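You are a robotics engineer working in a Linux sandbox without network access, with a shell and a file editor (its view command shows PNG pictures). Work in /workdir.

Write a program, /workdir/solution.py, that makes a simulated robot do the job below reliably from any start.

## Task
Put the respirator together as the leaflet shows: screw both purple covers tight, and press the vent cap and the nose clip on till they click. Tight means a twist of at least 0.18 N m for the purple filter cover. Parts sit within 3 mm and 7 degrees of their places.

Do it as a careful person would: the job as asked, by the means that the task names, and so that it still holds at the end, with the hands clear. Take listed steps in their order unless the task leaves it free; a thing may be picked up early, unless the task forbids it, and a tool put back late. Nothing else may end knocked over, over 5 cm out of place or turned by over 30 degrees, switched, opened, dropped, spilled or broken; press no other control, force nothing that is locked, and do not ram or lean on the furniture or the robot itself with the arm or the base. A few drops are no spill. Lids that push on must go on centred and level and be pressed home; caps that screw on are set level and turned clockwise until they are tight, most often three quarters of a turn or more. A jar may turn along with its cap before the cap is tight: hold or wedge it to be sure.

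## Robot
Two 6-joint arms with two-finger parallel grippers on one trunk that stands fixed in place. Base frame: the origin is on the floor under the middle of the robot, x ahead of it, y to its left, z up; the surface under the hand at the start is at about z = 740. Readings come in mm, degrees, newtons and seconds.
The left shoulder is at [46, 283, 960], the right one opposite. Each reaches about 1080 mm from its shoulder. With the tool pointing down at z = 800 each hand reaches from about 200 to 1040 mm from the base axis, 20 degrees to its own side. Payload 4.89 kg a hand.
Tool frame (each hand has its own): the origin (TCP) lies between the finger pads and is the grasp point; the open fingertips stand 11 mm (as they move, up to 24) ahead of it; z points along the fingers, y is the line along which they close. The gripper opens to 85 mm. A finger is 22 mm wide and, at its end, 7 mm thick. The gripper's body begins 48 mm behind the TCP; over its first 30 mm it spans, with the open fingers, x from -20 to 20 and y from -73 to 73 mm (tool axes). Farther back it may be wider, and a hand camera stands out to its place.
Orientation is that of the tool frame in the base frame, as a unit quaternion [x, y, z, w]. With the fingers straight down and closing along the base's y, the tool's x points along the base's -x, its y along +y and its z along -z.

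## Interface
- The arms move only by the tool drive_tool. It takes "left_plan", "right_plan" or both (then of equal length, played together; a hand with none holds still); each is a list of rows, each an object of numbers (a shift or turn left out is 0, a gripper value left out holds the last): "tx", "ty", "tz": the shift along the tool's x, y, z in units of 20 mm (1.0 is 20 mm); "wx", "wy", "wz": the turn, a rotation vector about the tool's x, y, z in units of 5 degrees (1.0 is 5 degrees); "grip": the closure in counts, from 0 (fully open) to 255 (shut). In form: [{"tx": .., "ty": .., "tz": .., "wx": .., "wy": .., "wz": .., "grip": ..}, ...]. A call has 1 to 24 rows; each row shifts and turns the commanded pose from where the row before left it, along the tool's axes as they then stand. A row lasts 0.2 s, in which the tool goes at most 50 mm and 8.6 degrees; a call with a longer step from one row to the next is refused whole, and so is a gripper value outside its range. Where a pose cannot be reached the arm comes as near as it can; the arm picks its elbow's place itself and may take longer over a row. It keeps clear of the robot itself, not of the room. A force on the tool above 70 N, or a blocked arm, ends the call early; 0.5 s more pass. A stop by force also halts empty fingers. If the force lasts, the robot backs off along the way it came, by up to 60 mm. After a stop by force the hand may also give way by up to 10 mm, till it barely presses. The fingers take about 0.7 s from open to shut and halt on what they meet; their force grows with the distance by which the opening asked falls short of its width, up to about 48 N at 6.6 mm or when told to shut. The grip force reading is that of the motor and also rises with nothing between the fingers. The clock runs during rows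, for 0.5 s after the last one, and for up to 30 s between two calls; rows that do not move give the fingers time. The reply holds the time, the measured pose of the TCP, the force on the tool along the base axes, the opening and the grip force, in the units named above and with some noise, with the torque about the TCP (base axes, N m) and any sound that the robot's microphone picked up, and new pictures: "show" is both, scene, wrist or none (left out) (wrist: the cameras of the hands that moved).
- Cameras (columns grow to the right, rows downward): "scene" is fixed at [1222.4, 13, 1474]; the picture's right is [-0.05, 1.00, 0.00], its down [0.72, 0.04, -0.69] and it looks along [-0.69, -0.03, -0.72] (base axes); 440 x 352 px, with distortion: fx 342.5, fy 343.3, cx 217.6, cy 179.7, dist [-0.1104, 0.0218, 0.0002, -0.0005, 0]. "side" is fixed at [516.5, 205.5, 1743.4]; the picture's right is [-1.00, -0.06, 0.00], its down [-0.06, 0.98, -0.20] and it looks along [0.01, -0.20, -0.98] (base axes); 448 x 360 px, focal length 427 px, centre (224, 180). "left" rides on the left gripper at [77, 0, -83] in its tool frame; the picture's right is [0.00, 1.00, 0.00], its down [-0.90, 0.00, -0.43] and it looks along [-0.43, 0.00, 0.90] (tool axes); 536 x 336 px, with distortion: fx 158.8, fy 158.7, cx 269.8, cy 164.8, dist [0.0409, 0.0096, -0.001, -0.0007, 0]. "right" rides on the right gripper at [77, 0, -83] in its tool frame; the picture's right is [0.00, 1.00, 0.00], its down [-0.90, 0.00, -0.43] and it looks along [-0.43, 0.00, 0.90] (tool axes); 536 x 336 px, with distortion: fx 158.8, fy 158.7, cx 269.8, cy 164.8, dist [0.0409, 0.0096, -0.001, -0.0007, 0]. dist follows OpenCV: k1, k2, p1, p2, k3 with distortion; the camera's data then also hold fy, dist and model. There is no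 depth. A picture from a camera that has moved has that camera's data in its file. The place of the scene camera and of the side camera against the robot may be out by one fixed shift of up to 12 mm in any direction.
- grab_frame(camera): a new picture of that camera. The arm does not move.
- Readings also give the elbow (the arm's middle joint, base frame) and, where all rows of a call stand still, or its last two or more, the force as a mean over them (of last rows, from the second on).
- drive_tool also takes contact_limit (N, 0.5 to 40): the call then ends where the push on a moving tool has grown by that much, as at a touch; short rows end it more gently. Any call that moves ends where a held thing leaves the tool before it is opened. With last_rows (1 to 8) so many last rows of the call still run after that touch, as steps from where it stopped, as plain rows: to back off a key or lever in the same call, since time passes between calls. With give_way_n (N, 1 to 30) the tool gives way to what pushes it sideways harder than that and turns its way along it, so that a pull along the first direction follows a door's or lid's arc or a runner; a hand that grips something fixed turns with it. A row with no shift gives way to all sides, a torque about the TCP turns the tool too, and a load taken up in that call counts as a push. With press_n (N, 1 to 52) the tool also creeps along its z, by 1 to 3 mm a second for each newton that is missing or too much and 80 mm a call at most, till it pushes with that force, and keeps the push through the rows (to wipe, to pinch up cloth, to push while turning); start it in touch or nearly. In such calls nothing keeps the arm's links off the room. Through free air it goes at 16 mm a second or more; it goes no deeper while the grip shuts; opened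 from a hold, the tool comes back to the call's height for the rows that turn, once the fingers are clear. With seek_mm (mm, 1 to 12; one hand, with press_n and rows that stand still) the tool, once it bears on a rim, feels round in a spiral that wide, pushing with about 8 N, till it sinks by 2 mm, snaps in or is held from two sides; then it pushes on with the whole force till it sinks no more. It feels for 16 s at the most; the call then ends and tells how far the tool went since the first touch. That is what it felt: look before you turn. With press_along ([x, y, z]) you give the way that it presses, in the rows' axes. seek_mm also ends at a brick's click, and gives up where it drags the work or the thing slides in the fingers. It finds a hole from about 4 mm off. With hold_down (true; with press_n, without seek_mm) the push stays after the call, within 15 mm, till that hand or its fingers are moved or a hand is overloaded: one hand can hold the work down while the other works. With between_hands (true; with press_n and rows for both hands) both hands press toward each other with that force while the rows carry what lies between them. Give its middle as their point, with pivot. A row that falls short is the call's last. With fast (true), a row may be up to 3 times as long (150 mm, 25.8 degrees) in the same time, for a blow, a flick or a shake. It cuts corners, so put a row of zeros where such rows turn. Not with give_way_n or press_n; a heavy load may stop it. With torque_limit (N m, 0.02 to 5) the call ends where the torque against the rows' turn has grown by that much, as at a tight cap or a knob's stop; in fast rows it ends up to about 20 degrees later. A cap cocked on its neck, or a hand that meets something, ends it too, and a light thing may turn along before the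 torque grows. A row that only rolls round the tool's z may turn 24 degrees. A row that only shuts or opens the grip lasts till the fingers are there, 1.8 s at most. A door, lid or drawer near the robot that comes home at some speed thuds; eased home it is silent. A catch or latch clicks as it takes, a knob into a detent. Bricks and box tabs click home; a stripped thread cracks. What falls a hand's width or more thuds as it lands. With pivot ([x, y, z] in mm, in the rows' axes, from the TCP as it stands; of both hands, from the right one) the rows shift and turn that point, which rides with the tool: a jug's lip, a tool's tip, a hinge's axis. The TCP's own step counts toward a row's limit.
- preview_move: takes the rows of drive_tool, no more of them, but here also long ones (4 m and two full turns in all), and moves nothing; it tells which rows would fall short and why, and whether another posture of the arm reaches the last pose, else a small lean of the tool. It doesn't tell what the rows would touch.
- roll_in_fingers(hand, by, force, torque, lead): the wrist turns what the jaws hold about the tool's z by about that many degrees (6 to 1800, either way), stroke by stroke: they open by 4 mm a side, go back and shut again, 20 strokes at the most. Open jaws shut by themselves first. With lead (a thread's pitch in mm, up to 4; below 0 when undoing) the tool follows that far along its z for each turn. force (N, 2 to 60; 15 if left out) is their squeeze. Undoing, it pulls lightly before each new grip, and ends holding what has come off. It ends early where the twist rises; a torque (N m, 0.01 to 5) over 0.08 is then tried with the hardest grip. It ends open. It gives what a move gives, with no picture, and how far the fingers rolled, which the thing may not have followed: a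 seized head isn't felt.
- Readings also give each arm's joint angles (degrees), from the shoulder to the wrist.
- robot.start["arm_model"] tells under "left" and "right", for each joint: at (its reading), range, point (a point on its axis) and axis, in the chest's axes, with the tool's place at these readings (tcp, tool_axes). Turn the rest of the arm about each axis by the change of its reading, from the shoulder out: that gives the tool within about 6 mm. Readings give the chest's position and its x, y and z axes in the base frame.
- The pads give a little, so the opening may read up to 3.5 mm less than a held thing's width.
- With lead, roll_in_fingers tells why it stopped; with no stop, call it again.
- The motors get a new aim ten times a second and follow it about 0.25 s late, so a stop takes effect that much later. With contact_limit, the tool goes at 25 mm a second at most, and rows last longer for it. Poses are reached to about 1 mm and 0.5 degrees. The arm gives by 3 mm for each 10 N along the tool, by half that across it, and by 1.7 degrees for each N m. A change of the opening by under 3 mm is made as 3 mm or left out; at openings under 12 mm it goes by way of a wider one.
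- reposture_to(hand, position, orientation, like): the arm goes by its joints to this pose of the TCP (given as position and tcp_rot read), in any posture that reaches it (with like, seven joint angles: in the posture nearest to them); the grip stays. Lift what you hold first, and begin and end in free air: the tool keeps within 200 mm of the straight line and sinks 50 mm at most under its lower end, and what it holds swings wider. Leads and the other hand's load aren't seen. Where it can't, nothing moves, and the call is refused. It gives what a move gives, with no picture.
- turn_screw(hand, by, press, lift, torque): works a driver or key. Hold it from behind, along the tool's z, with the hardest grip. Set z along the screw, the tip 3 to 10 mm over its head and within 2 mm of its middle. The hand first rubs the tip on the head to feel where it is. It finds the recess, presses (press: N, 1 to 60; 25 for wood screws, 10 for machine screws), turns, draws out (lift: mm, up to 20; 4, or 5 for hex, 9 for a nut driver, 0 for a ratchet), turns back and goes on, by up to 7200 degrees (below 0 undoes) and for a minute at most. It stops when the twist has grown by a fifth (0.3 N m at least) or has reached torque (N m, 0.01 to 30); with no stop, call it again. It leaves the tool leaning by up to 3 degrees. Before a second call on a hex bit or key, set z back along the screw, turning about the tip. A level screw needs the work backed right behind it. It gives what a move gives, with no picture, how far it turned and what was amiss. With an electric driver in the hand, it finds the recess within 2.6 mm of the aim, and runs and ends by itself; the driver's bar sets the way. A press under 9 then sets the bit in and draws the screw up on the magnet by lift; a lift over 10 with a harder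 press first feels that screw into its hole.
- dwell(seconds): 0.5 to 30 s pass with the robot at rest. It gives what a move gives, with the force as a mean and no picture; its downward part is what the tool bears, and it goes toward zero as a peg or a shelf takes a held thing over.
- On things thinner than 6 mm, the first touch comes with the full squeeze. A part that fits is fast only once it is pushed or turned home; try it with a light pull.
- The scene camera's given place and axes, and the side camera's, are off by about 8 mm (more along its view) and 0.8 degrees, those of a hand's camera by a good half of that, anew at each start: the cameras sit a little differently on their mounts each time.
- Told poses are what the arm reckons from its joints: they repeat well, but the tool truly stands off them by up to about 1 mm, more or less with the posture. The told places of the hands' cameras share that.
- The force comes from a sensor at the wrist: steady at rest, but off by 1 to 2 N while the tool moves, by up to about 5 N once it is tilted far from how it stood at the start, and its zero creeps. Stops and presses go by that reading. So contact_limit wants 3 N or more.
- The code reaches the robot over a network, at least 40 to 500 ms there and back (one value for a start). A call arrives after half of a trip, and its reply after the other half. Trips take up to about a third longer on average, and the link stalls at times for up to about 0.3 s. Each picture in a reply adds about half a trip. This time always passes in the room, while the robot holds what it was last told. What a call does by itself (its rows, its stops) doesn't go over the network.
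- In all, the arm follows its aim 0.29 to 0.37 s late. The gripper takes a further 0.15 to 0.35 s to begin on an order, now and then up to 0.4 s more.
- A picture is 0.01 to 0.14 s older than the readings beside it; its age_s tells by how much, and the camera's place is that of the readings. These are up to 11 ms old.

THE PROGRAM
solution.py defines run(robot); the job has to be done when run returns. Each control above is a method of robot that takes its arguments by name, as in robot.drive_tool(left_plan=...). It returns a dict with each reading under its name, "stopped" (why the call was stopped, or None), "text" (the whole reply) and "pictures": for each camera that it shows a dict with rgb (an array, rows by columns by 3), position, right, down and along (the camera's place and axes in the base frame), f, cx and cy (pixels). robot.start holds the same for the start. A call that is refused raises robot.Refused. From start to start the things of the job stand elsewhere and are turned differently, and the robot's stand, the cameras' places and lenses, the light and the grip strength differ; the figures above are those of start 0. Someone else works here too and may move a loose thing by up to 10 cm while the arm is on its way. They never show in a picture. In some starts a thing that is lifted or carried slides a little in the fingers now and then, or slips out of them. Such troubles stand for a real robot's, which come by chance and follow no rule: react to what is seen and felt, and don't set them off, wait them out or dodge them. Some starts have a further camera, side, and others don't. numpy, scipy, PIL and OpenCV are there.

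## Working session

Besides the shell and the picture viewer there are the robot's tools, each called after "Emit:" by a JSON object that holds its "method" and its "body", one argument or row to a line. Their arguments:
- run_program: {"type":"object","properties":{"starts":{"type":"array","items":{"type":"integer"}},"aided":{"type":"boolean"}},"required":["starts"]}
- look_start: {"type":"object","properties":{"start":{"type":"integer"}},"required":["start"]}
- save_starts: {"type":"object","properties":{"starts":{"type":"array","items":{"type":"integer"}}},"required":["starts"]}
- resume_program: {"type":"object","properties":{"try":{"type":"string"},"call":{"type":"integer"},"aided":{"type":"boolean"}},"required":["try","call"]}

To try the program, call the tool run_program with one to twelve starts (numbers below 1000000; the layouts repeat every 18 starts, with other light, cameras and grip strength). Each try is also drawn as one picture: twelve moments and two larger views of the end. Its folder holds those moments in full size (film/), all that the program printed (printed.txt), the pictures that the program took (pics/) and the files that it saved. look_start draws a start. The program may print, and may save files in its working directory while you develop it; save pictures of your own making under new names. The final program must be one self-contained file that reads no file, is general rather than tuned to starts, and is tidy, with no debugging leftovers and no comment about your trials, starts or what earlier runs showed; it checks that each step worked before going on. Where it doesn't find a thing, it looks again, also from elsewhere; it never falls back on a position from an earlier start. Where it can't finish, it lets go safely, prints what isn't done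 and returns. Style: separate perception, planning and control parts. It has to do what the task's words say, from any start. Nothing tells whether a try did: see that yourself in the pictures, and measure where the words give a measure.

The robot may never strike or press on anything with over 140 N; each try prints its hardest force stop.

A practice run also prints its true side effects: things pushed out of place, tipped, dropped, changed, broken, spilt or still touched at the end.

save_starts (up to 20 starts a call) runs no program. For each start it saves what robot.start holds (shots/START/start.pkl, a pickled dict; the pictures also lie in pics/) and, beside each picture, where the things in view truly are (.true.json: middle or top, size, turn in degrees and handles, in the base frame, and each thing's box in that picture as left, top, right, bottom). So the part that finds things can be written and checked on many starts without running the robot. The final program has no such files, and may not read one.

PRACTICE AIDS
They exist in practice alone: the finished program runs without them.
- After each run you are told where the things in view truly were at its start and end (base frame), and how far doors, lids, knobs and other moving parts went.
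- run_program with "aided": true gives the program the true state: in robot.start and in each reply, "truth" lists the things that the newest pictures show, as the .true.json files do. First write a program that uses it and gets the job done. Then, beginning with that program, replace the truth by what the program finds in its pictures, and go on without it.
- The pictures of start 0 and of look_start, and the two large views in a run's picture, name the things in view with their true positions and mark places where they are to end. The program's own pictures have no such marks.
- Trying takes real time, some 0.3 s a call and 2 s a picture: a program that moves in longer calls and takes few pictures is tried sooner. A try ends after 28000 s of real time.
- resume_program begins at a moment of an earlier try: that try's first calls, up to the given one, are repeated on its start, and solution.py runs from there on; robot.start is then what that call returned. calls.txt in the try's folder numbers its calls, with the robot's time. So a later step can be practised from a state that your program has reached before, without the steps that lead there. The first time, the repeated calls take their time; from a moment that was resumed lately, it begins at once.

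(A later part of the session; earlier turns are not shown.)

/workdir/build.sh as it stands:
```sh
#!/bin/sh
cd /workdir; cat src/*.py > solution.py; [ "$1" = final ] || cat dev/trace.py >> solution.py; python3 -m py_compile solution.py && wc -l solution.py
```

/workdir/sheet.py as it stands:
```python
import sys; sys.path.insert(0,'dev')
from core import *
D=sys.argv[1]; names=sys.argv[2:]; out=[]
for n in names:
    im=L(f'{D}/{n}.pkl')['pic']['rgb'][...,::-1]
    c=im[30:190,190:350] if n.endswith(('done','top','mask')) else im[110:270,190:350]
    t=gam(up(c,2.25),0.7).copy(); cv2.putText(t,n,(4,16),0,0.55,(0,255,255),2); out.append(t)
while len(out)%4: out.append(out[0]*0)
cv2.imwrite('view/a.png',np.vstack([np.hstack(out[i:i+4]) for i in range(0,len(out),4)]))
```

Emit:
{"method": "run_program", "body": {
  "starts": [3005,3006,3007,3008,3009,3010,3011,3012,3013,3014,3015,3016]
}}

```text
start 3005: the program ran to its end; ended at 1208 s after 596 calls; force stops 0; side effects: none; picture: runs/039_start3005/film.png
truly, at the start (base frame, mm): respirator mask middle [752.0, -2.0, 789.0], turned -135.0 degrees; blue valve disc middle [649.0, 127.0, 754.0], turned 143.0 degrees; blue valve disc middle [576.0, -168.0, 754.0], turned -60.0 degrees; blue valve disc middle [502.0, -184.0, 754.0], turned 103.0 degrees; orange sealing ring middle [755.0, 206.0, 759.0], turned -135.0 degrees; grey filter cartridge middle [875.0, 342.0, 762.0], turned -163.0 degrees; white filter disc middle [851.0, 245.0, 759.0], turned -135.0 degrees; orange sealing ring middle [543.0, -6.0, 759.0], turned -135.0 degrees; grey filter cartridge middle [629.0, -120.0, 762.0], turned -158.0 degrees; white filter disc middle [504.0, -101.0, 759.0], turned -135.0 degrees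; purple filter cover middle [945.0, 112.0, 769.0], turned -158.0 degrees; purple filter cover middle [548.0, -252.0, 769.0], turned -46.0 degrees; silver vent cap middle [840.0, 123.0, 759.0], turned -68.0 degrees; yellow nose clip middle [436.0, -127.0, 755.0], turned -90.0 degrees; leaflet middle [880.0, -240.0, 873.0], turned -139.0 degrees
truly, at the end (base frame, mm): respirator mask middle [751.0, -2.0, 789.0], turned -136.0 degrees; blue valve disc middle [718.0, -34.0, 822.0], turned 149.0 degrees; blue valve disc middle [784.0, 30.0, 822.0], turned -56.0 degrees; blue valve disc middle [715.0, 36.0, 824.0], turned 112.0 degrees; orange sealing ring middle [717.0, -33.0, 819.0], turned -133.0 degrees; grey filter cartridge middle [785.0, 30.0, 835.0], turned -159.0 degrees; white filter disc middle [718.0, -34.0, 848.0], turned -144.0 degrees; orange sealing ring middle [785.0, 29.0, 819.0], turned -133.0 degrees; grey filter cartridge middle [719.0, -34.0, 835.0], turned -165.0 degrees; white filter disc middle [785.0, 31.0, 848.0], turned -130.0 degrees; purple filter cover middle [718.0, -34.0, 843.0], turned 176.0 degrees; purple filter cover middle [784.0, 30.0, 843.0], turned -61.0 degrees; silver vent cap middle [715.0, 35.0, 824.0], turned -69.0 degrees; yellow nose clip middle [783.0, -35.0, 817.0], turned -136.0 degrees

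start 3006: the program ran to its end; ended at 1173 s after 645 calls; force stops 0; side effects: none; picture: runs/039_start3006/film.png
truly, at the start (base frame, mm): respirator mask middle [643.0, -133.0, 789.0], turned 138.0 degrees; blue valve disc middle [897.0, 109.0, 754.0], turned 109.0 degrees; blue valve disc middle [504.0, 35.0, 754.0], turned 28.0 degrees; blue valve disc middle [712.0, -4.0, 754.0], turned -107.0 degrees; orange sealing ring middle [649.0, 100.0, 759.0], turned -135.0 degrees; grey filter cartridge middle [806.0, 201.0, 762.0], turned -36.0 degrees; white filter disc middle [745.0, 139.0, 759.0], turned -135.0 degrees; orange sealing ring middle [437.0, -112.0, 759.0], turned -135.0 degrees; grey filter cartridge middle [340.0, -170.0, 762.0], turned 132.0 degrees; white filter disc middle [398.0, -207.0, 759.0], turned -135.0 degrees; purple filter cover middle [813.0, 6.0, 769.0], turned 67.0 degrees; purple filter cover middle [489.0, -278.0, 769.0], turned -147.0 degrees; silver vent cap middle [773.0, -73.0, 759.0], turned 140.0 degrees; yellow nose clip middle [426.0, -339.0, 755.0], turned 155.0 degrees; leaflet middle [770.0, -317.0, 873.0], turned -133.0 degrees; teal project board middle [610.0, -73.0, 748.0], turned -135.0 degrees
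truly, at the end (base frame, mm): respirator mask middle [641.0, -132.0, 789.0], turned 138.0 degrees; blue valve disc middle [675.0, -166.0, 822.0], turned -15.0 degrees; blue valve disc middle [676.0, -94.0, 824.0], turned 19.0 degrees; blue valve disc middle [607.0, -101.0, 822.0], turned -110.0 degrees; orange sealing ring middle [674.0, -163.0, 819.0], turned -133.0 degrees; grey filter cartridge middle [675.0, -164.0, 835.0], turned -43.0 degrees; white filter disc middle [608.0, -101.0, 848.0], turned -137.0 degrees; orange sealing ring middle [608.0, -102.0, 819.0], turned -140.0 degrees; grey filter cartridge middle [607.0, -100.0, 835.0], turned 136.0 degrees; white filter disc middle [675.0, -163.0, 848.0], turned -148.0 degrees; purple filter cover middle [675.0, -163.0, 843.0], turned 53.0 degrees; purple filter cover middle [607.0, -101.0, 843.0], turned -156.0 degrees; silver vent cap middle [676.0, -93.0, 824.0], turned 132.0 degrees; yellow nose clip middle [610.0, -166.0, 817.0], turned 138.0 degrees

start 3007: the program ran to its end; ended at 665 s after 393 calls; force stops 1, the hardest at 70 N; side effects: none; picture: runs/039_start3007/film.png
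truly, at the start (base frame, mm): respirator mask middle [783.0, -42.0, 789.0], turned -115.0 degrees; blue valve disc middle [895.0, 31.0, 754.0], turned -107.0 degrees; blue valve disc middle [454.0, -58.0, 751.0], turned 72.0 degrees; blue valve disc middle [438.0, -153.0, 754.0], turned -154.0 degrees; orange sealing ring middle [755.0, 136.0, 759.0], turned -135.0 degrees; grey filter cartridge middle [639.0, -165.0, 762.0], turned -119.0 degrees; white filter disc middle [851.0, 175.0, 759.0], turned -135.0 degrees; orange sealing ring middle [543.0, -76.0, 759.0], turned -135.0 degrees; grey filter cartridge middle [710.0, -229.0, 762.0], turned 120.0 degrees; white filter disc middle [504.0, -172.0, 759.0], turned -135.0 degrees; purple filter cover middle [890.0, 259.0, 769.0], turned 175.0 degrees; purple filter cover middle [550.0, -320.0, 769.0], turned 10.0 degrees; silver vent cap middle [1018.0, 54.0, 759.0], turned -17.0 degrees; yellow nose clip middle [651.0, 47.0, 755.0], turned -62.0 degrees; leaflet middle [906.0, -268.0, 873.0], turned -134.0 degrees; teal project board middle [716.0, -37.0, 748.0], turned -135.0 degrees
truly, at the end (base frame, mm): respirator mask middle [783.0, -42.0, 789.0], turned -115.0 degrees; blue valve disc middle [763.0, -83.0, 822.0], turned -55.0 degrees; blue valve disc middle [794.0, -7.0, 826.0], turned 61.0 degrees; blue valve disc middle [736.0, -19.0, 824.0], turned -155.0 degrees; orange sealing ring middle [763.0, -82.0, 819.0], turned -97.0 degrees; grey filter cartridge middle [639.0, -165.0, 762.0], turned -119.0 degrees; white filter disc middle [851.0, 175.0, 759.0], turned -135.0 degrees; orange sealing ring middle [793.0, -9.0, 831.0], turned -133.0 degrees; grey filter cartridge middle [710.0,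 -229.0, 762.0], turned 120.0 degrees; white filter disc middle [504.0, -172.0, 759.0], turned -135.0 degrees; purple filter cover middle [890.0, 259.0, 769.0], turned 176.0 degrees; purple filter cover middle [550.0, -320.0, 769.0], turned 10.0 degrees; silver vent cap middle [1018.0, 54.0, 759.0], turned -17.0 degrees; yellow nose clip middle [651.0, 47.0, 755.0], turned -62.0 degrees
Stopped: the sealing ring lies off its place. Not done: sealing ring (second cup), nose clip (nose), vent cap (vent), filter cartridge (first cup), filter cartridge (second cup), filter disc (first cup), filter disc (second cup), filter cover (first cup), filter cover (second cup).

start 3008: the program ran to its end; ended at 1053 s after 564 calls; force stops 0; side effects: none; picture: runs/039_start3008/film.png
truly, at the start (base frame, mm): respirator mask middle [716.0, -37.0, 789.0], turned -135.0 degrees; blue valve disc middle [875.0, 40.0, 754.0], turned -134.0 degrees; blue valve disc middle [824.0, 3.0, 754.0], turned -4.0 degrees; blue valve disc middle [558.0, -271.0, 754.0], turned -50.0 degrees; orange sealing ring middle [720.0, 171.0, 759.0], turned -135.0 degrees; grey filter cartridge middle [614.0, 153.0, 762.0], turned 62.0 degrees; white filter disc middle [815.0, 210.0, 759.0], turned -135.0 degrees; orange sealing ring middle [508.0, -41.0, 759.0], turned -135.0 degrees; grey filter cartridge middle [658.0, -166.0, 762.0], turned 152.0 degrees; white filter disc middle [469.0, -136.0, 759.0], turned -135.0 degrees; purple filter cover middle [784.0, 101.0, 769.0], turned 62.0 degrees; purple filter cover middle [419.0, -209.0, 769.0], turned -119.0 degrees; silver vent cap middle [985.0, 148.0, 759.0], turned 62.0 degrees; yellow nose clip middle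 [491.0, 37.0, 755.0], turned 59.0 degrees; teal project board middle [681.0, -2.0, 748.0], turned -135.0 degrees
truly, at the end (base frame, mm): respirator mask middle [716.0, -37.0, 789.0], turned -135.0 degrees; blue valve disc middle [748.0, -5.0, 822.0], turned -132.0 degrees; blue valve disc middle [684.0, -70.0, 822.0], turned -6.0 degrees; blue valve disc middle [679.0, -1.0, 824.0], turned -55.0 degrees; orange sealing ring middle [684.0, -71.0, 819.0], turned -131.0 degrees; grey filter cartridge middle [749.0, -5.0, 835.0], turned 68.0 degrees; white filter disc middle [684.0, -70.0, 848.0], turned -128.0 degrees; orange sealing ring middle [749.0, -5.0, 819.0], turned -135.0 degrees; grey filter cartridge middle [684.0, -69.0, 835.0], turned 158.0 degrees; white filter disc middle [748.0, -5.0, 848.0], turned -140.0 degrees; purple filter cover middle [684.0, -70.0, 843.0], turned 50.0 degrees; purple filter cover middle [748.0, -5.0, 843.0], turned -139.0 degrees; silver vent cap middle [679.0, -1.0, 824.0], turned 43.0 degrees; yellow nose clip middle [749.0, -70.0, 817.0], turned 45.0 degrees

start 3009: the program ran to its end; ended at 972 s after 554 calls; force stops 0; side effects: none; picture: runs/039_start3009/film.png
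truly, at the start (base frame, mm): respirator mask middle [681.0, -2.0, 789.0], turned -135.0 degrees; blue valve disc middle [602.0, 202.0, 754.0], turned 89.0 degrees; blue valve disc middle [709.0, 303.0, 754.0], turned -68.0 degrees; blue valve disc middle [774.0, 153.0, 754.0], turned -158.0 degrees; orange sealing ring middle [684.0, 206.0, 759.0], turned -135.0 degrees; grey filter cartridge middle [905.0, 102.0, 762.0], turned 41.0 degrees; white filter disc middle [780.0, 245.0, 759.0], turned -135.0 degrees; orange sealing ring middle [472.0, -6.0, 759.0], turned -135.0 degrees; grey filter cartridge middle [616.0, -156.0, 762.0], turned 8.0 degrees; white filter disc middle [433.0, -101.0, 759.0], turned -135.0 degrees; purple filter cover middle [886.0, 237.0, 769.0], turned 104.0 degrees; purple filter cover middle [469.0, -219.0, 769.0], turned -54.0 degrees; silver vent cap middle [790.0, 336.0, 759.0], turned -93.0 degrees; yellow nose clip middle [378.0, -121.0, 755.0], turned -23.0 degrees; leaflet middle [908.0, -134.0, 873.0], turned -127.0 degrees; teal project board middle [646.0, 33.0, 748.0], turned -135.0 degrees
truly, at the end (base frame, mm): respirator mask middle [682.0, -3.0, 789.0], turned -133.0 degrees; blue valve disc middle [651.0, -36.0, 822.0], turned 96.0 degrees; blue valve disc middle [644.0, 33.0, 824.0], turned -62.0 degrees; blue valve disc middle [713.0, 31.0, 822.0], turned -152.0 degrees; orange sealing ring middle [651.0, -37.0, 819.0], turned -132.0 degrees; grey filter cartridge middle [714.0, 31.0, 835.0], turned 47.0 degrees; white filter disc middle [715.0, 32.0, 848.0], turned -126.0 degrees; orange sealing ring middle [713.0, 30.0, 819.0], turned -133.0 degrees; grey filter cartridge middle [652.0, -37.0, 835.0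], turned 15.0 degrees; white filter disc middle [651.0, -37.0, 848.0], turned -126.0 degrees; purple filter cover middle [651.0, -36.0, 843.0], turned 95.0 degrees; purple filter cover middle [713.0, 31.0, 843.0], turned -59.0 degrees; silver vent cap middle [644.0, 33.0, 824.0], turned -86.0 degrees; yellow nose clip middle [716.0, -34.0, 817.0], turned 47.0 degrees

start 3010: the program ran to its end; ended at 1178 s after 588 calls; force stops 0; side effects: none; picture: runs/039_start3010/film.png
truly, at the start (base frame, mm): respirator mask middle [681.0, -73.0, 789.0], turned -135.0 degrees; blue valve disc middle [595.0, 59.0, 754.0], turned 44.0 degrees; blue valve disc middle [821.0, -22.0, 754.0], turned 53.0 degrees; blue valve disc middle [433.0, -275.0, 754.0], turned -126.0 degrees; orange sealing ring middle [684.0, 136.0, 759.0], turned -135.0 degrees; grey filter cartridge middle [704.0, 227.0, 762.0], turned -108.0 degrees; white filter disc middle [780.0, 175.0, 759.0], turned -135.0 degrees; orange sealing ring middle [472.0, -76.0, 759.0], turned -135.0 degrees; grey filter cartridge middle [354.0, -124.0, 762.0], turned -121.0 degrees; white filter disc middle [433.0, -172.0, 759.0], turned -135.0 degrees; purple filter cover middle [551.0, -21.0, 769.0], turned 130.0 degrees; purple filter cover middle [554.0, -162.0, 769.0], turned -17.0 degrees; silver vent cap middle [928.0, 63.0, 759.0], turned -166.0 degrees; yellow nose clip middle [557.0, -322.0, 755.0], turned -52.0 degrees; teal project board middle [646.0, -37.0, 748.0], turned -135.0 degrees; leaflet middle [898.0, -209.0, 873.0], turned -138.0 degrees
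truly, at the end (base frame, mm): respirator mask middle [678.0, -73.0, 789.0], turned -135.0 degrees; blue valve disc middle [646.0, -106.0, 822.0], turned 50.0 degrees; blue valve disc middle [710.0, -40.0, 822.0], turned 55.0 degrees; blue valve disc middle [641.0, -37.0, 824.0], turned -126.0 degrees; grey filter cartridge middle [646.0, -106.0, 835.0], turned -103.0 degrees; white filter disc middle [646.0, -106.0, 848.0], turned -129.0 degrees; orange sealing ring middle [646.0, -107.0, 819.0], turned -135.0 degrees; grey filter cartridge middle [711.0, -40.0, 835.0], turned -116.0 degrees; white filter disc middle [711.0, -41.0, 848.0], turned -142.0 degrees; purple filter cover middle [646.0, -106.0, 843.0], turned 114.0 degrees; purple filter cover middle [710.0, -40.0, 843.0], turned -27.0 degrees; silver vent cap middle [641.0, -36.0, 824.0], turned -170.0 degrees; yellow nose clip middle [711.0, -105.0, 817.0], turned -134.0 degrees

start 3011: the program ran to its end; ended at 1179 s after 586 calls; force stops 1, the hardest at 70 N; side effects: none; picture: runs/039_start3011/film.png
truly, at the start (base frame, mm): respirator mask middle [746.0, -33.0, 789.0], turned 130.0 degrees; blue valve disc middle [617.0, 88.0, 754.0], turned -154.0 degrees; blue valve disc middle [744.0, 276.0, 754.0], turned -118.0 degrees; blue valve disc middle [559.0, -101.0, 754.0], turned 151.0 degrees; orange sealing ring middle [720.0, 171.0, 759.0], turned -135.0 degrees; grey filter cartridge middle [791.0, 100.0, 762.0], turned -135.0 degrees; white filter disc middle [815.0, 210.0, 759.0], turned -135.0 degrees; orange sealing ring middle [508.0, -41.0, 759.0], turned -135.0 degrees; grey filter cartridge middle [617.0, -156.0, 762.0], turned -172.0 degrees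; white filter disc middle [469.0, -136.0, 759.0], turned -135.0 degrees; purple filter cover middle [932.0, 105.0, 769.0], turned -31.0 degrees; purple filter cover middle [531.0, -295.0, 769.0], turned 29.0 degrees; silver vent cap middle [667.0, 213.0, 759.0], turned -176.0 degrees; yellow nose clip middle [592.0, -228.0, 755.0], turned 164.0 degrees; teal project board middle [681.0, -2.0, 748.0], turned -135.0 degrees
truly, at the end (base frame, mm): respirator mask middle [746.0, -34.0, 789.0], turned 130.0 degrees; blue valve disc middle [716.0, 2.0, 822.0], turned -154.0 degrees; blue valve disc middle [786.0, 0.0, 824.0], turned -111.0 degrees; blue valve disc middle [775.0, -68.0, 822.0], turned 157.0 degrees; orange sealing ring middle [716.0, 0.0, 819.0], turned -140.0 degrees; grey filter cartridge middle [717.0, 1.0, 835.0], turned -136.0 degrees; white filter disc middle [716.0, 2.0, 848.0], turned -132.0 degrees; orange sealing ring middle [776.0, -69.0, 819.0], turned -135.0 degrees; grey filter cartridge middle [776.0, -68.0, 835.0], turned -172.0 degrees; white filter disc middle [775.0, -68.0, 848.0], turned -134.0 degrees; purple filter cover middle [775.0, -69.0, 843.0], turned -57.0 degrees; purple filter cover middle [716.0, 2.0, 843.0], turned 21.0 degrees; silver vent cap middle [785.0, 0.0, 824.0], turned -177.0 degrees; yellow nose clip middle [710.0, -63.0, 817.0], turned 131.0 degrees

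start 3012: the program ran to its end; ended at 999 s after 572 calls; force stops 0; side effects: none; picture: runs/039_start3012/film.png
truly, at the start (base frame, mm): respirator mask middle [725.0, -64.0, 789.0], turned 50.0 degrees; blue valve disc middle [831.0, 306.0, 754.0], turned -111.0 degrees; blue valve disc middle [542.0, 16.0, 754.0], turned 120.0 degrees; blue valve disc middle [651.0, 109.0, 754.0], turned 66.0 degrees; orange sealing ring middle [720.0, 171.0, 759.0], turned -135.0 degrees; grey filter cartridge middle [901.0, 221.0, 762.0], turned 39.0 degrees; white filter disc middle [815.0, 210.0, 759.0], turned -135.0 degrees; orange sealing ring middle [508.0, -41.0, 759.0], turned -135.0 degrees; grey filter cartridge middle [832.0, 72.0, 762.0], turned 172.0 degrees; white filter disc middle [469.0, -136.0, 759.0], turned -135.0 degrees; purple filter cover middle [972.0, 90.0, 769.0], turned 164.0 degrees; purple filter cover middle [507.0, -264.0, 769.0], turned -153.0 degrees; silver vent cap middle [766.0, 255.0, 759.0], turned 26.0 degrees; yellow nose clip middle [404.0, -184.0, 755.0], turned 130.0 degrees; teal project board middle [681.0, -2.0, 748.0], turned -135.0 degrees; leaflet middle [894.0, -234.0, 873.0], turned -132.0 degrees
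truly, at the end (base frame, mm): respirator mask middle [723.0, -63.0, 789.0], turned 49.0 degrees; blue valve disc middle [762.0, -97.0, 824.0], turned -115.0 degrees; blue valve disc middle [753.0, -28.0, 822.0], turned 112.0 degrees; blue valve disc middle [692.0, -97.0, 822.0], turned 76.0 degrees; orange sealing ring middle [753.0, -29.0, 819.0], turned -136.0 degrees; grey filter cartridge middle [693.0, -97.0, 835.0], turned 37.0 degrees; white filter disc middle [753.0, -27.0, 848.0], turned -136.0 degrees; orange sealing ring middle [692.0, -98.0, 819.0], turned -145.0 degrees; grey filter cartridge middle [754.0, -28.0, 835.0], turned 171.0 degrees; white filter disc middle [693.0, -97.0, 848.0], turned -139.0 degrees; purple filter cover middle [693.0, -97.0, 843.0], turned 127.0 degrees; purple filter cover middle [753.0, -28.0, 843.0], turned 171.0 degrees; silver vent cap middle [762.0, -97.0, 824.0], turned 25.0 degrees; yellow nose clip middle [688.0, -32.0, 817.0], turned 49.0 degrees

start 3013: the program ran to its end; ended at 951 s after 592 calls; force stops 0; side effects: none; picture: runs/039_start3013/film.png
truly, at the start (base frame, mm): respirator mask middle [681.0, -2.0, 789.0], turned -135.0 degrees; blue valve disc middle [900.0, 237.0, 754.0], turned 41.0 degrees; blue valve disc middle [392.0, -28.0, 754.0], turned -59.0 degrees; blue valve disc middle [539.0, 98.0, 754.0], turned 49.0 degrees; orange sealing ring middle [684.0, 206.0, 759.0], turned -135.0 degrees; grey filter cartridge middle [748.0, 156.0, 762.0], turned 162.0 degrees; white filter disc middle [780.0, 245.0, 759.0], turned -135.0 degrees; orange sealing ring middle [472.0, -6.0, 759.0], turned -135.0 degrees; grey filter cartridge middle [472.0, -239.0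, 762.0], turned -146.0 degrees; white filter disc middle [433.0, -101.0, 759.0], turned -135.0 degrees; purple filter cover middle [595.0, 128.0, 769.0], turned -142.0 degrees; purple filter cover middle [382.0, -165.0, 769.0], turned 49.0 degrees; silver vent cap middle [710.0, 296.0, 759.0], turned 133.0 degrees; yellow nose clip middle [598.0, -191.0, 755.0], turned -20.0 degrees; teal project board middle [646.0, 33.0, 748.0], turned -135.0 degrees; leaflet middle [853.0, -197.0, 873.0], turned -132.0 degrees
truly, at the end (base frame, mm): respirator mask middle [680.0, -2.0, 789.0], turned -135.0 degrees; blue valve disc middle [713.0, 30.0, 822.0], turned 39.0 degrees; blue valve disc middle [643.0, 35.0, 824.0], turned -66.0 degrees; blue valve disc middle [647.0, -35.0, 822.0], turned 46.0 degrees; orange sealing ring middle [648.0, -35.0, 819.0], turned -139.0 degrees; grey filter cartridge middle [648.0, -35.0, 835.0], turned 167.0 degrees; white filter disc middle [648.0, -35.0, 848.0], turned -130.0 degrees; orange sealing ring middle [713.0, 31.0, 819.0], turned -141.0 degrees; grey filter cartridge middle [713.0, 31.0, 835.0], turned -142.0 degrees; white filter disc middle [712.0, 31.0, 848.0], turned -142.0 degrees; purple filter cover middle [647.0, -35.0, 843.0], turned -152.0 degrees; purple filter cover middle [712.0, 30.0, 843.0], turned 30.0 degrees; silver vent cap middle [643.0, 34.0, 824.0], turned 127.0 degrees; yellow nose clip middle [712.0, -35.0, 817.0], turned 45.0 degrees

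start 3014: the program ran to its end; ended at 1038 s after 561 calls; force stops 0; side effects: none; picture: runs/039_start3014/film.png
truly, at the start (base frame, mm): respirator mask middle [710.0, -111.0, 789.0], turned -135.0 degrees; blue valve disc middle [713.0, 188.0, 754.0], turned 141.0 degrees; blue valve disc middle [493.0, -18.0, 752.0], turned -119.0 degrees; blue valve disc middle [400.0, -168.0, 754.0], turned 145.0 degrees; orange sealing ring middle [713.0, 97.0, 759.0], turned -135.0 degrees; grey filter cartridge middle [849.0, -63.0, 762.0], turned -46.0 degrees; white filter disc middle [809.0, 137.0, 759.0], turned -135.0 degrees; orange sealing ring middle [502.0, -115.0, 759.0], turned -135.0 degrees; grey filter cartridge middle [614.0, -256.0, 762.0], turned 28.0 degrees; white filter disc middle [463.0, -211.0, 759.0], turned -135.0 degrees; purple filter cover middle [769.0, 25.0, 769.0], turned 65.0 degrees; purple filter cover middle [383.0, -261.0, 769.0], turned -43.0 degrees; silver vent cap middle [658.0, 17.0, 759.0], turned 166.0 degrees; yellow nose clip middle [562.0, -56.0, 755.0], turned 43.0 degrees; leaflet middle [875.0, -320.0, 873.0], turned -130.0 degrees; teal project board middle [675.0, -76.0, 748.0], turned -135.0 degrees
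truly, at the end (base frame, mm): respirator mask middle [710.0, -112.0, 789.0], turned -136.0 degrees; blue valve disc middle [743.0, -80.0, 822.0], turned 162.0 degrees; blue valve disc middle [677.0, -144.0, 822.0], turned -115.0 degrees; blue valve disc middle [673.0, -75.0, 824.0], turned 152.0 degrees; orange sealing ring middle [677.0, -145.0, 819.0], turned -127.0 degrees; grey filter cartridge middle [677.0, -145.0, 835.0], turned -47.0 degrees; white filter disc middle [742.0, -80.0, 848.0], turned -101.0 degrees; orange sealing ring middle [743.0, -82.0, 819.0], turned -134.0 degrees; grey filter cartridge middle [743.0, -80.0, 835.0], turned 27.0 degrees; white filter disc middle [676.0, -145.0, 848.0], turned -136.0 degrees; purple filter cover middle [677.0, -144.0, 843.0], turned 57.0 degrees; purple filter cover middle [743.0, -80.0, 843.0], turned -49.0 degrees; silver vent cap middle [674.0, -75.0, 824.0], turned 176.0 degrees; yellow nose clip middle [742.0, -145.0, 817.0], turned 44.0 degrees

start 3015: the program ran to its end; ended at 985 s after 602 calls; force stops 0; side effects: none; picture: runs/039_start3015/film.png
truly, at the start (base frame, mm): respirator mask middle [752.0, -144.0, 789.0], turned -135.0 degrees; blue valve disc middle [890.0, 165.0, 754.0], turned -112.0 degrees; blue valve disc middle [827.0, 163.0, 754.0], turned 148.0 degrees; blue valve disc middle [723.0, 12.0, 754.0], turned -150.0 degrees; orange sealing ring middle [755.0, 65.0, 759.0], turned -135.0 degrees; grey filter cartridge middle [826.0, -6.0, 762.0], turned -135.0 degrees; white filter disc middle [851.0, 104.0, 759.0], turned -135.0 degrees; orange sealing ring middle [543.0, -147.0, 759.0], turned -135.0 degrees; grey filter cartridge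 middle [595.0, -213.0, 762.0], turned -92.0 degrees; white filter disc middle [504.0, -243.0, 759.0], turned -135.0 degrees; purple filter cover middle [977.0, 10.0, 769.0], turned -59.0 degrees; purple filter cover middle [438.0, -301.0, 769.0], turned 12.0 degrees; silver vent cap middle [658.0, 59.0, 759.0], turned -71.0 degrees; yellow nose clip middle [532.0, -394.0, 755.0], turned 97.0 degrees; teal project board middle [716.0, -108.0, 748.0], turned -135.0 degrees
truly, at the end (base frame, mm): respirator mask middle [749.0, -144.0, 789.0], turned -135.0 degrees; blue valve disc middle [713.0, -107.0, 824.0], turned -114.0 degrees; blue valve disc middle [782.0, -111.0, 822.0], turned 146.0 degrees; blue valve disc middle [717.0, -176.0, 822.0], turned -72.0 degrees; orange sealing ring middle [718.0, -175.0, 819.0], turned -90.0 degrees; grey filter cartridge middle [718.0, -176.0, 835.0], turned -130.0 degrees; white filter disc middle [781.0, -110.0, 848.0], turned -129.0 degrees; orange sealing ring middle [781.0, -112.0, 819.0], turned -135.0 degrees; grey filter cartridge middle [782.0, -111.0, 835.0], turned -96.0 degrees; white filter disc middle [717.0, -176.0, 848.0], turned -142.0 degrees; purple filter cover middle [717.0, -176.0, 843.0], turned -94.0 degrees; purple filter cover middle [782.0, -111.0, 843.0], turned -15.0 degrees; silver vent cap middle [712.0, -107.0, 824.0], turned 5.0 degrees; yellow nose clip middle [782.0, -176.0, 817.0], turned 45.0 degrees

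start 3016: the program ran to its end; ended at 1121 s after 588 calls; force stops 0; side effects: none; picture: runs/039_start3016/film.png
truly, at the start (base frame, mm): respirator mask middle [716.0, -37.0, 789.0], turned -135.0 degrees; blue valve disc middle [433.0, -63.0, 754.0], turned 96.0 degrees; blue valve disc middle [635.0, -256.0, 754.0], turned 48.0 degrees; blue valve disc middle [565.0, 125.0, 751.0], turned 63.0 degrees; orange sealing ring middle [720.0, 171.0, 759.0], turned -135.0 degrees; grey filter cartridge middle [660.0, 110.0, 762.0], turned -175.0 degrees; white filter disc middle [815.0, 210.0, 759.0], turned -135.0 degrees; orange sealing ring middle [508.0, -41.0, 759.0], turned -135.0 degrees; grey filter cartridge middle [658.0, -170.0, 762.0], turned 33.0 degrees; white filter disc middle [469.0, -136.0, 759.0], turned -135.0 degrees; purple filter cover middle [983.0, 170.0, 769.0], turned -108.0 degrees; purple filter cover middle [477.0, -237.0, 769.0], turned -53.0 degrees; silver vent cap middle [769.0, 99.0, 759.0], turned 94.0 degrees; yellow nose clip middle [538.0, -156.0, 755.0], turned -13.0 degrees; leaflet middle [857.0, -256.0, 873.0], turned -137.0 degrees; teal project board middle [681.0, -2.0, 748.0], turned -135.0 degrees
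truly, at the end (base frame, mm): respirator mask middle [715.0, -37.0, 789.0], turned -135.0 degrees; blue valve disc middle [678.0, -1.0, 824.0], turned 103.0 degrees; blue valve disc middle [747.0, -5.0, 822.0], turned 53.0 degrees; blue valve disc middle [682.0, -70.0, 822.0], turned 67.0 degrees; orange sealing ring middle [682.0, -70.0, 819.0], turned -129.0 degrees; grey filter cartridge middle [683.0, -71.0, 835.0], turned 180.0 degrees; white filter disc middle [683.0, -70.0, 848.0], turned -145.0 degrees; orange sealing ring middle [748.0, -4.0, 819.0], turned -136.0 degrees; grey filter cartridge middle [748.0, -5.0, 835.0], turned 38.0 degrees; white filter disc middle [749.0, -6.0, 848.0], turned -131.0 degrees; purple filter cover middle [682.0, -70.0, 843.0], turned -142.0 degrees; purple filter cover middle [748.0, -5.0, 843.0], turned -73.0 degrees; silver vent cap middle [678.0, 0.0, 824.0], turned 99.0 degrees; yellow nose clip middle [747.0, -70.0, 817.0], turned 45.0 degrees
```

View /workdir/runs/039_start3007/film.png

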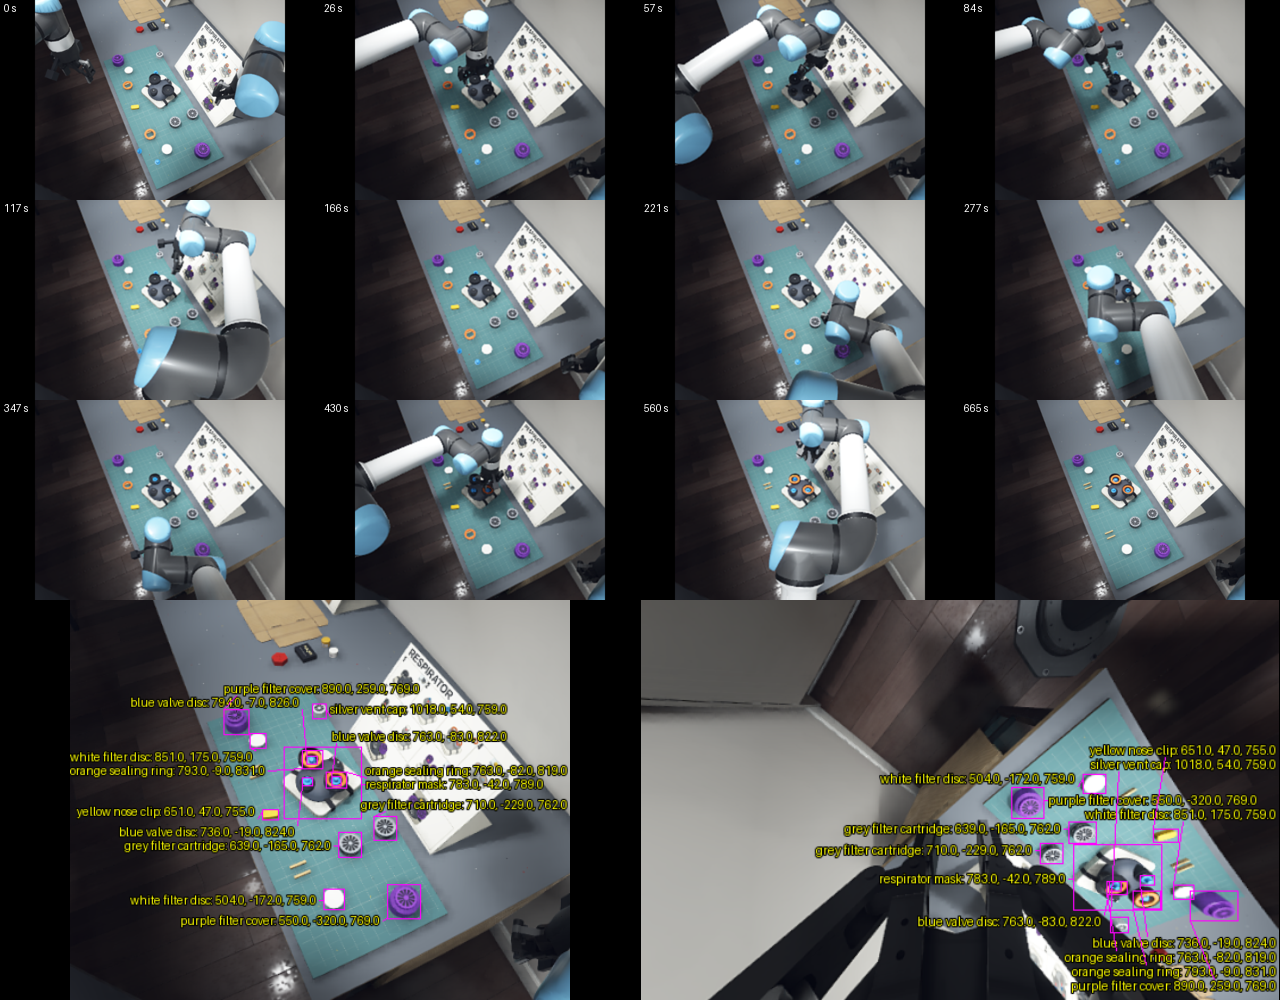

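```bash
cd /workdir; ls runs/039_start3007 runs/039_start3007/pics | head -150 | tr '\n' ' '; echo; sed -n 1,5p runs/039_start3007/calls.txt | cut -c1-250; cat dev/trace.py; cat dev/sheet.py
```

```text
runs/039_start3007: calls.txt film film.png pics printed.txt solution.py  runs/039_start3007/pics: 000_left.json 000_left.png 000_right.json 000_right.png 000_scene.json 000_scene.png 000_side.json 000_side.png 005_right.json 005_right.png 009_right.json 009_right.png 012_right.json 012_right.png 018_left.json 018_left.png 022_left.json 022_left.png 025_left.json 025_left.png 029_left.json 029_left.png 033_left.json 033_left.png 037_left.json 037_left.png 040_left.json 040_left.png 044_left.json 044_left.png 048_left.json 048_left.png 051_left.json 051_left.png 055_left.json 055_left.png 059_left.json 059_left.png 063_left.json 063_left.png 066_left.json 066_left.png 072_right.json 072_right.png 076_right.json 076_right.png 079_right.json 079_right.png 083_right.json 083_right.png 086_right.json 086_right.png 090_right.json 090_right.png 093_right.json 093_right.png 097_right.json 097_right.png 100_right.json 100_right.png 104_right.json 104_right.png 107_right.json 107_right.png 113_left.json 113_left.png 118_left.json 118_left.png 136_right.json 136_right.png 141_right.json 141_right.png 151_right.json 151_right.png 154_right.json 154_right.png 171_right.json 171_right.png 175_right.json 175_right.png 179_right.json 179_right.png 182_right.json 182_right.png 195_right.json 195_right.png 198_right.json 198_right.png 211_right.json 211_right.png 214_right.json 214_right.png 218_right.json 218_right.png 228_right.json 228_right.png 231_right.json 231_right.png 246_right.json 246_right.png 250_left.json 250_left.png 254_left.json 254_left.png 264_left.json 264_left.png 267_left.json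 267_left.png 279_left.json 279_left.png 283_right.json 283_right.png 288_right.json 288_right.png 297_right.json 297_right.png 302_right.json 302_right.png 305_right.json 305_right.png 308_right.json 308_right.png 318_right.json 318_right.png 322_right.json 322_right.png 325_right.json 325_right.png 328_right.json 328_right.png 338_right.json 338_right.png 342_right.json 342_right.png 345_right.json 345_right.png 348_right.json 348_right.png 358_right.json 358_right.png 361_right.json 
1 4.3 s drive_tool
2 6.9 s drive_tool
3 8.2 s dwell
4 8.5 s grab_frame
5 10.8 s drive_tool


# ---- development harness ----
import pickle, sys, time, traceback
np.set_printoptions(suppress=True, linewidth=200, precision=1)
LOG = []; TRACE = []; NOTES = []; JOB = [None, -1]
def say(text, loud=False):
    TRACE.append(text)
    if loud: NOTES.append(f's{JOB[1]}[{len(LOG)}] ' + text.strip()[:90])
def _where():
    f = sys._getframe(2)
    while f.f_code.co_name in ('look', 'look_at', '_w', '<listcomp>', '<genexpr>', '_look'): f = f.f_back
    return f.f_code.co_name
def _look(self):
    self.rest(); r = self.robot.grab_frame(camera=self.side); j = JOB[0]
    LOG.append(dict(tag=_where(), side=self.side, pic=r['pictures'][self.side], pose=self.pose, mount=self.mount, truth=r.get('truth'), opening=self.opening,
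                    step=JOB[1], time=self.reply['time'], mask=j.scene.mask, board=j.scene.board, hold=self.hold, grip=float(self.read('grip_force'))))
    return View(r['pictures'][self.side], self.mount, self.pose)
Hand.look = _look
def _trace(cls, name, show, before=None):
    inner = getattr(cls, name)
    def _w(self, *a, **k):
        if before: before(self, *a, **k)
        try: r = inner(self, *a, **k)
        except Exception as e:
            if not getattr(e, 'said', 0): say(f'  !{name}: {type(e).__name__} {e}', True)
            e.said = 1; raise
        text = show(self, r, *a, **k)
        if text: say(text)
        return r
    setattr(cls, name, _w)
def _step(j, step, *a): JOB[1] = STEPS.index(step)
_trace(Job, 'attempt', lambda *a: '', _step)
_trace(Job, 'try_seat', lambda j, r, h, s: say('   tried seat, fast %s' % bool(j.fitter), True))
_trace(Job, 'pick', lambda j, h, s: f'[{len(LOG)}] t={h.reply["time"]:.0f} pick {s.kind.name} {h.side} at {h.pose} hold {h.hold} w={h.opening} g={h.read("grip_force")}')
_trace(Job, 'calibrate', lambda j, r, h: f'calibrated {h.side} {h.mount} mask {j.scene.mask}')
_trace(Job, 'take_stock', lambda j, r: 'stock ' + ' '.join(f'{p.kind.name.split()[0][:4]}{p.kind.name.split()[1][:4]}:{p.score:.2f}' for p in j.scene.parts))
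_trace(Job, 'lay_down', lambda j, r, *a: f'   laid at {j.scene.parts[-1].pose}')
_trace(Job, 'aim_at_seat', lambda j, r, *a: f'   aim {r}')
_trace(Job, 'press_home', lambda j, r, h, s: f'   proud {r:.1f} clicked {h.clicked}')
_trace(Hand, 'feel', lambda h, r, g, **k: f'      feel {r} {(h.pose - g)[:3]} F {h.read("ft_force")}' if h.hold is not None else '')
def _press(h, r, f, *a, **k):
    if 'seek_mm' in k: say(f'      seek {r[0]} ' + str(r[1])[25:70], 'sank' not in str(r[1]))
_trace(Hand, 'press', _press)
_trace(Hand, 'screw', lambda h, r, *a: f'   screwed {r} t={h.reply["time"]} {h.pose} M {h.read("moment")}')
#_trace(Job, 'choose_hand', lambda j, r, p, s: f'   choose {r.side} {p.pose[:2]} of ' + ' '.join(f'{q.pose[:2]}{q.score:.2f}' for q in j.scene.parts if q.kind is p.kind))
_take = Hand._take
def _take2(self, reply):
    heard = [l for l in reply['text'].splitlines() if 'heard' in l]
    s = reply['stopped']
    if heard or (s and 'force on the tool changed' not in s): say(f'     * {reply["time"]} {heard} {(s or "")[:90].split("): ")[-1]} at {reply[self.side + "_position"]}', 'thud' in str(heard) or '70 N' in str(s) or 'left the' in str(s))
    return _take(self, reply)
Hand._take = _take2
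_job_init = Job.__init__
def _init(self, robot): JOB[0] = self; _job_init(self, robot)
Job.__init__ = _init
_run = run
def run(robot):
    t = time.process_time()
    try: _run(robot)
    except Exception: say(traceback.format_exc()); print(traceback.format_exc()[-500:])
    print('last step', JOB[1], 'cpu', round(time.process_time() - t), 'pics', len(LOG), '|', ' | '.join(NOTES)[:900])
    open('trace.txt', 'w').write('\n'.join(TRACE) + '\n')
    pickle.dump(dict(start=dict(robot.start), log=LOG), open('data.pkl', 'wb'))
import sys
from PIL import Image
d,out,cols,k=sys.argv[1],sys.argv[2],int(sys.argv[3]),float(sys.argv[4])
import glob
files=[glob.glob(f'{d}/pics/{n}_*.png')[0] for n in sys.argv[5:]]
ims=[Image.open(f).convert('RGB') for f in files]
ims=[i.resize((int(i.width*k),int(i.height*k)),Image.BICUBIC) for i in ims]
w,h=ims[0].size
S=Image.new('RGB',(w*cols,h*((len(ims)+cols-1)//cols)))
for n,i in enumerate(ims): S.paste(i,(w*(n%cols),h*(n//cols)))
S.save(out)
```

```bash
cd /workdir; cp solution.py keep/solution_039.py; ./build.sh; python3 dev/sheet.py runs/039_start3007 view/a.png 3 0.9 151 154 171 175 179 182 195 198 211 214 218 228
```

```text
1430 solution.py
```

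Emit:
{"method": "run_program", "body": {
  "starts": [3007,3010],
  "aided": true
}}

```text
start 3007: the program ran to its end; ended at 1155 s after 619 calls; force stops 0; side effects: none; picture: runs/040_start3007/film.png
truly, at the start (base frame, mm): respirator mask middle [783.0, -42.0, 789.0], turned -115.0 degrees; blue valve disc middle [895.0, 31.0, 754.0], turned -107.0 degrees; blue valve disc middle [454.0, -58.0, 751.0], turned 72.0 degrees; blue valve disc middle [438.0, -153.0, 754.0], turned -154.0 degrees; orange sealing ring middle [755.0, 136.0, 759.0], turned -135.0 degrees; grey filter cartridge middle [639.0, -165.0, 762.0], turned -119.0 degrees; white filter disc middle [851.0, 175.0, 759.0], turned -135.0 degrees; orange sealing ring middle [543.0, -76.0, 759.0], turned -135.0 degrees; grey filter cartridge middle [710.0, -229.0, 762.0], turned 120.0 degrees; white filter disc middle [504.0, -172.0, 759.0], turned -135.0 degrees; purple filter cover middle [890.0, 259.0, 769.0], turned 175.0 degrees; purple filter cover middle [550.0, -320.0, 769.0], turned 10.0 degrees; silver vent cap middle [1018.0, 54.0, 759.0], turned -17.0 degrees; yellow nose clip middle [651.0, 47.0, 755.0], turned -62.0 degrees; leaflet middle [906.0, -268.0, 873.0], turned -134.0 degrees; teal project board middle [716.0, -37.0, 748.0], turned -135.0 degrees
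truly, at the end (base frame, mm): respirator mask middle [784.0, -42.0, 789.0], turned -116.0 degrees; blue valve disc middle [764.0, -84.0, 822.0], turned -119.0 degrees; blue valve disc middle [804.0, -1.0, 822.0], turned 76.0 degrees; blue valve disc middle [737.0, -20.0, 824.0], turned -151.0 degrees; orange sealing ring middle [765.0, -84.0, 819.0], turned -96.0 degrees; grey filter cartridge middle [764.0, -83.0, 835.0], turned -120.0 degrees; white filter disc middle [764.0, -83.0, 848.0], turned -98.0 degrees; orange sealing ring middle [803.0, -1.0, 819.0], turned -135.0 degrees; grey filter cartridge middle [804.0, 0.0, 835.0], turned 120.0 degrees; white filter disc middle [803.0, 0.0, 848.0], turned -138.0 degrees; purple filter cover middle [764.0, -84.0, 843.0], turned 165.0 degrees; purple filter cover middle [804.0, -1.0, 843.0], turned -11.0 degrees; silver vent cap middle [737.0, -20.0, 824.0], turned -28.0 degrees; yellow nose clip middle [825.0, -62.0, 817.0], turned -116.0 degrees
last step 12 cpu 48 pics 98 |

start 3010: the program ran to its end; ended at 1187 s after 596 calls; force stops 0; side effects: none; picture: runs/040_start3010/film.png
truly, at the start (base frame, mm): respirator mask middle [681.0, -73.0, 789.0], turned -135.0 degrees; blue valve disc middle [595.0, 59.0, 754.0], turned 44.0 degrees; blue valve disc middle [821.0, -22.0, 754.0], turned 53.0 degrees; blue valve disc middle [433.0, -275.0, 754.0], turned -126.0 degrees; orange sealing ring middle [684.0, 136.0, 759.0], turned -135.0 degrees; grey filter cartridge middle [704.0, 227.0, 762.0], turned -108.0 degrees; white filter disc middle [780.0, 175.0, 759.0], turned -135.0 degrees; orange sealing ring middle [472.0, -76.0, 759.0], turned -135.0 degrees; grey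 filter cartridge middle [354.0, -124.0, 762.0], turned -121.0 degrees; white filter disc middle [433.0, -172.0, 759.0], turned -135.0 degrees; purple filter cover middle [551.0, -21.0, 769.0], turned 130.0 degrees; purple filter cover middle [554.0, -162.0, 769.0], turned -17.0 degrees; silver vent cap middle [928.0, 63.0, 759.0], turned -166.0 degrees; yellow nose clip middle [557.0, -322.0, 755.0], turned -52.0 degrees; teal project board middle [646.0, -37.0, 748.0], turned -135.0 degrees; leaflet middle [898.0, -209.0, 873.0], turned -138.0 degrees
truly, at the end (base frame, mm): respirator mask middle [680.0, -73.0, 789.0], turned -136.0 degrees; blue valve disc middle [647.0, -105.0, 822.0], turned 37.0 degrees; blue valve disc middle [713.0, -42.0, 822.0], turned 54.0 degrees; blue valve disc middle [644.0, -36.0, 824.0], turned -128.0 degrees; grey filter cartridge middle [648.0, -106.0, 835.0], turned -105.0 degrees; white filter disc middle [647.0, -106.0, 848.0], turned -143.0 degrees; orange sealing ring middle [647.0, -106.0, 819.0], turned -136.0 degrees; grey filter cartridge middle [714.0, -41.0, 835.0], turned -117.0 degrees; white filter disc middle [713.0, -43.0, 848.0], turned -143.0 degrees; purple filter cover middle [647.0, -106.0, 843.0], turned 121.0 degrees; purple filter cover middle [713.0, -41.0, 843.0], turned -22.0 degrees; silver vent cap middle [644.0, -36.0, 824.0], turned -171.0 degrees; yellow nose clip middle [712.0, -106.0, 817.0], turned -135.0 degrees
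last step 12 cpu 45 pics 99 | s5[55] !pick: Failed the fingers did not close on the nose clip
```

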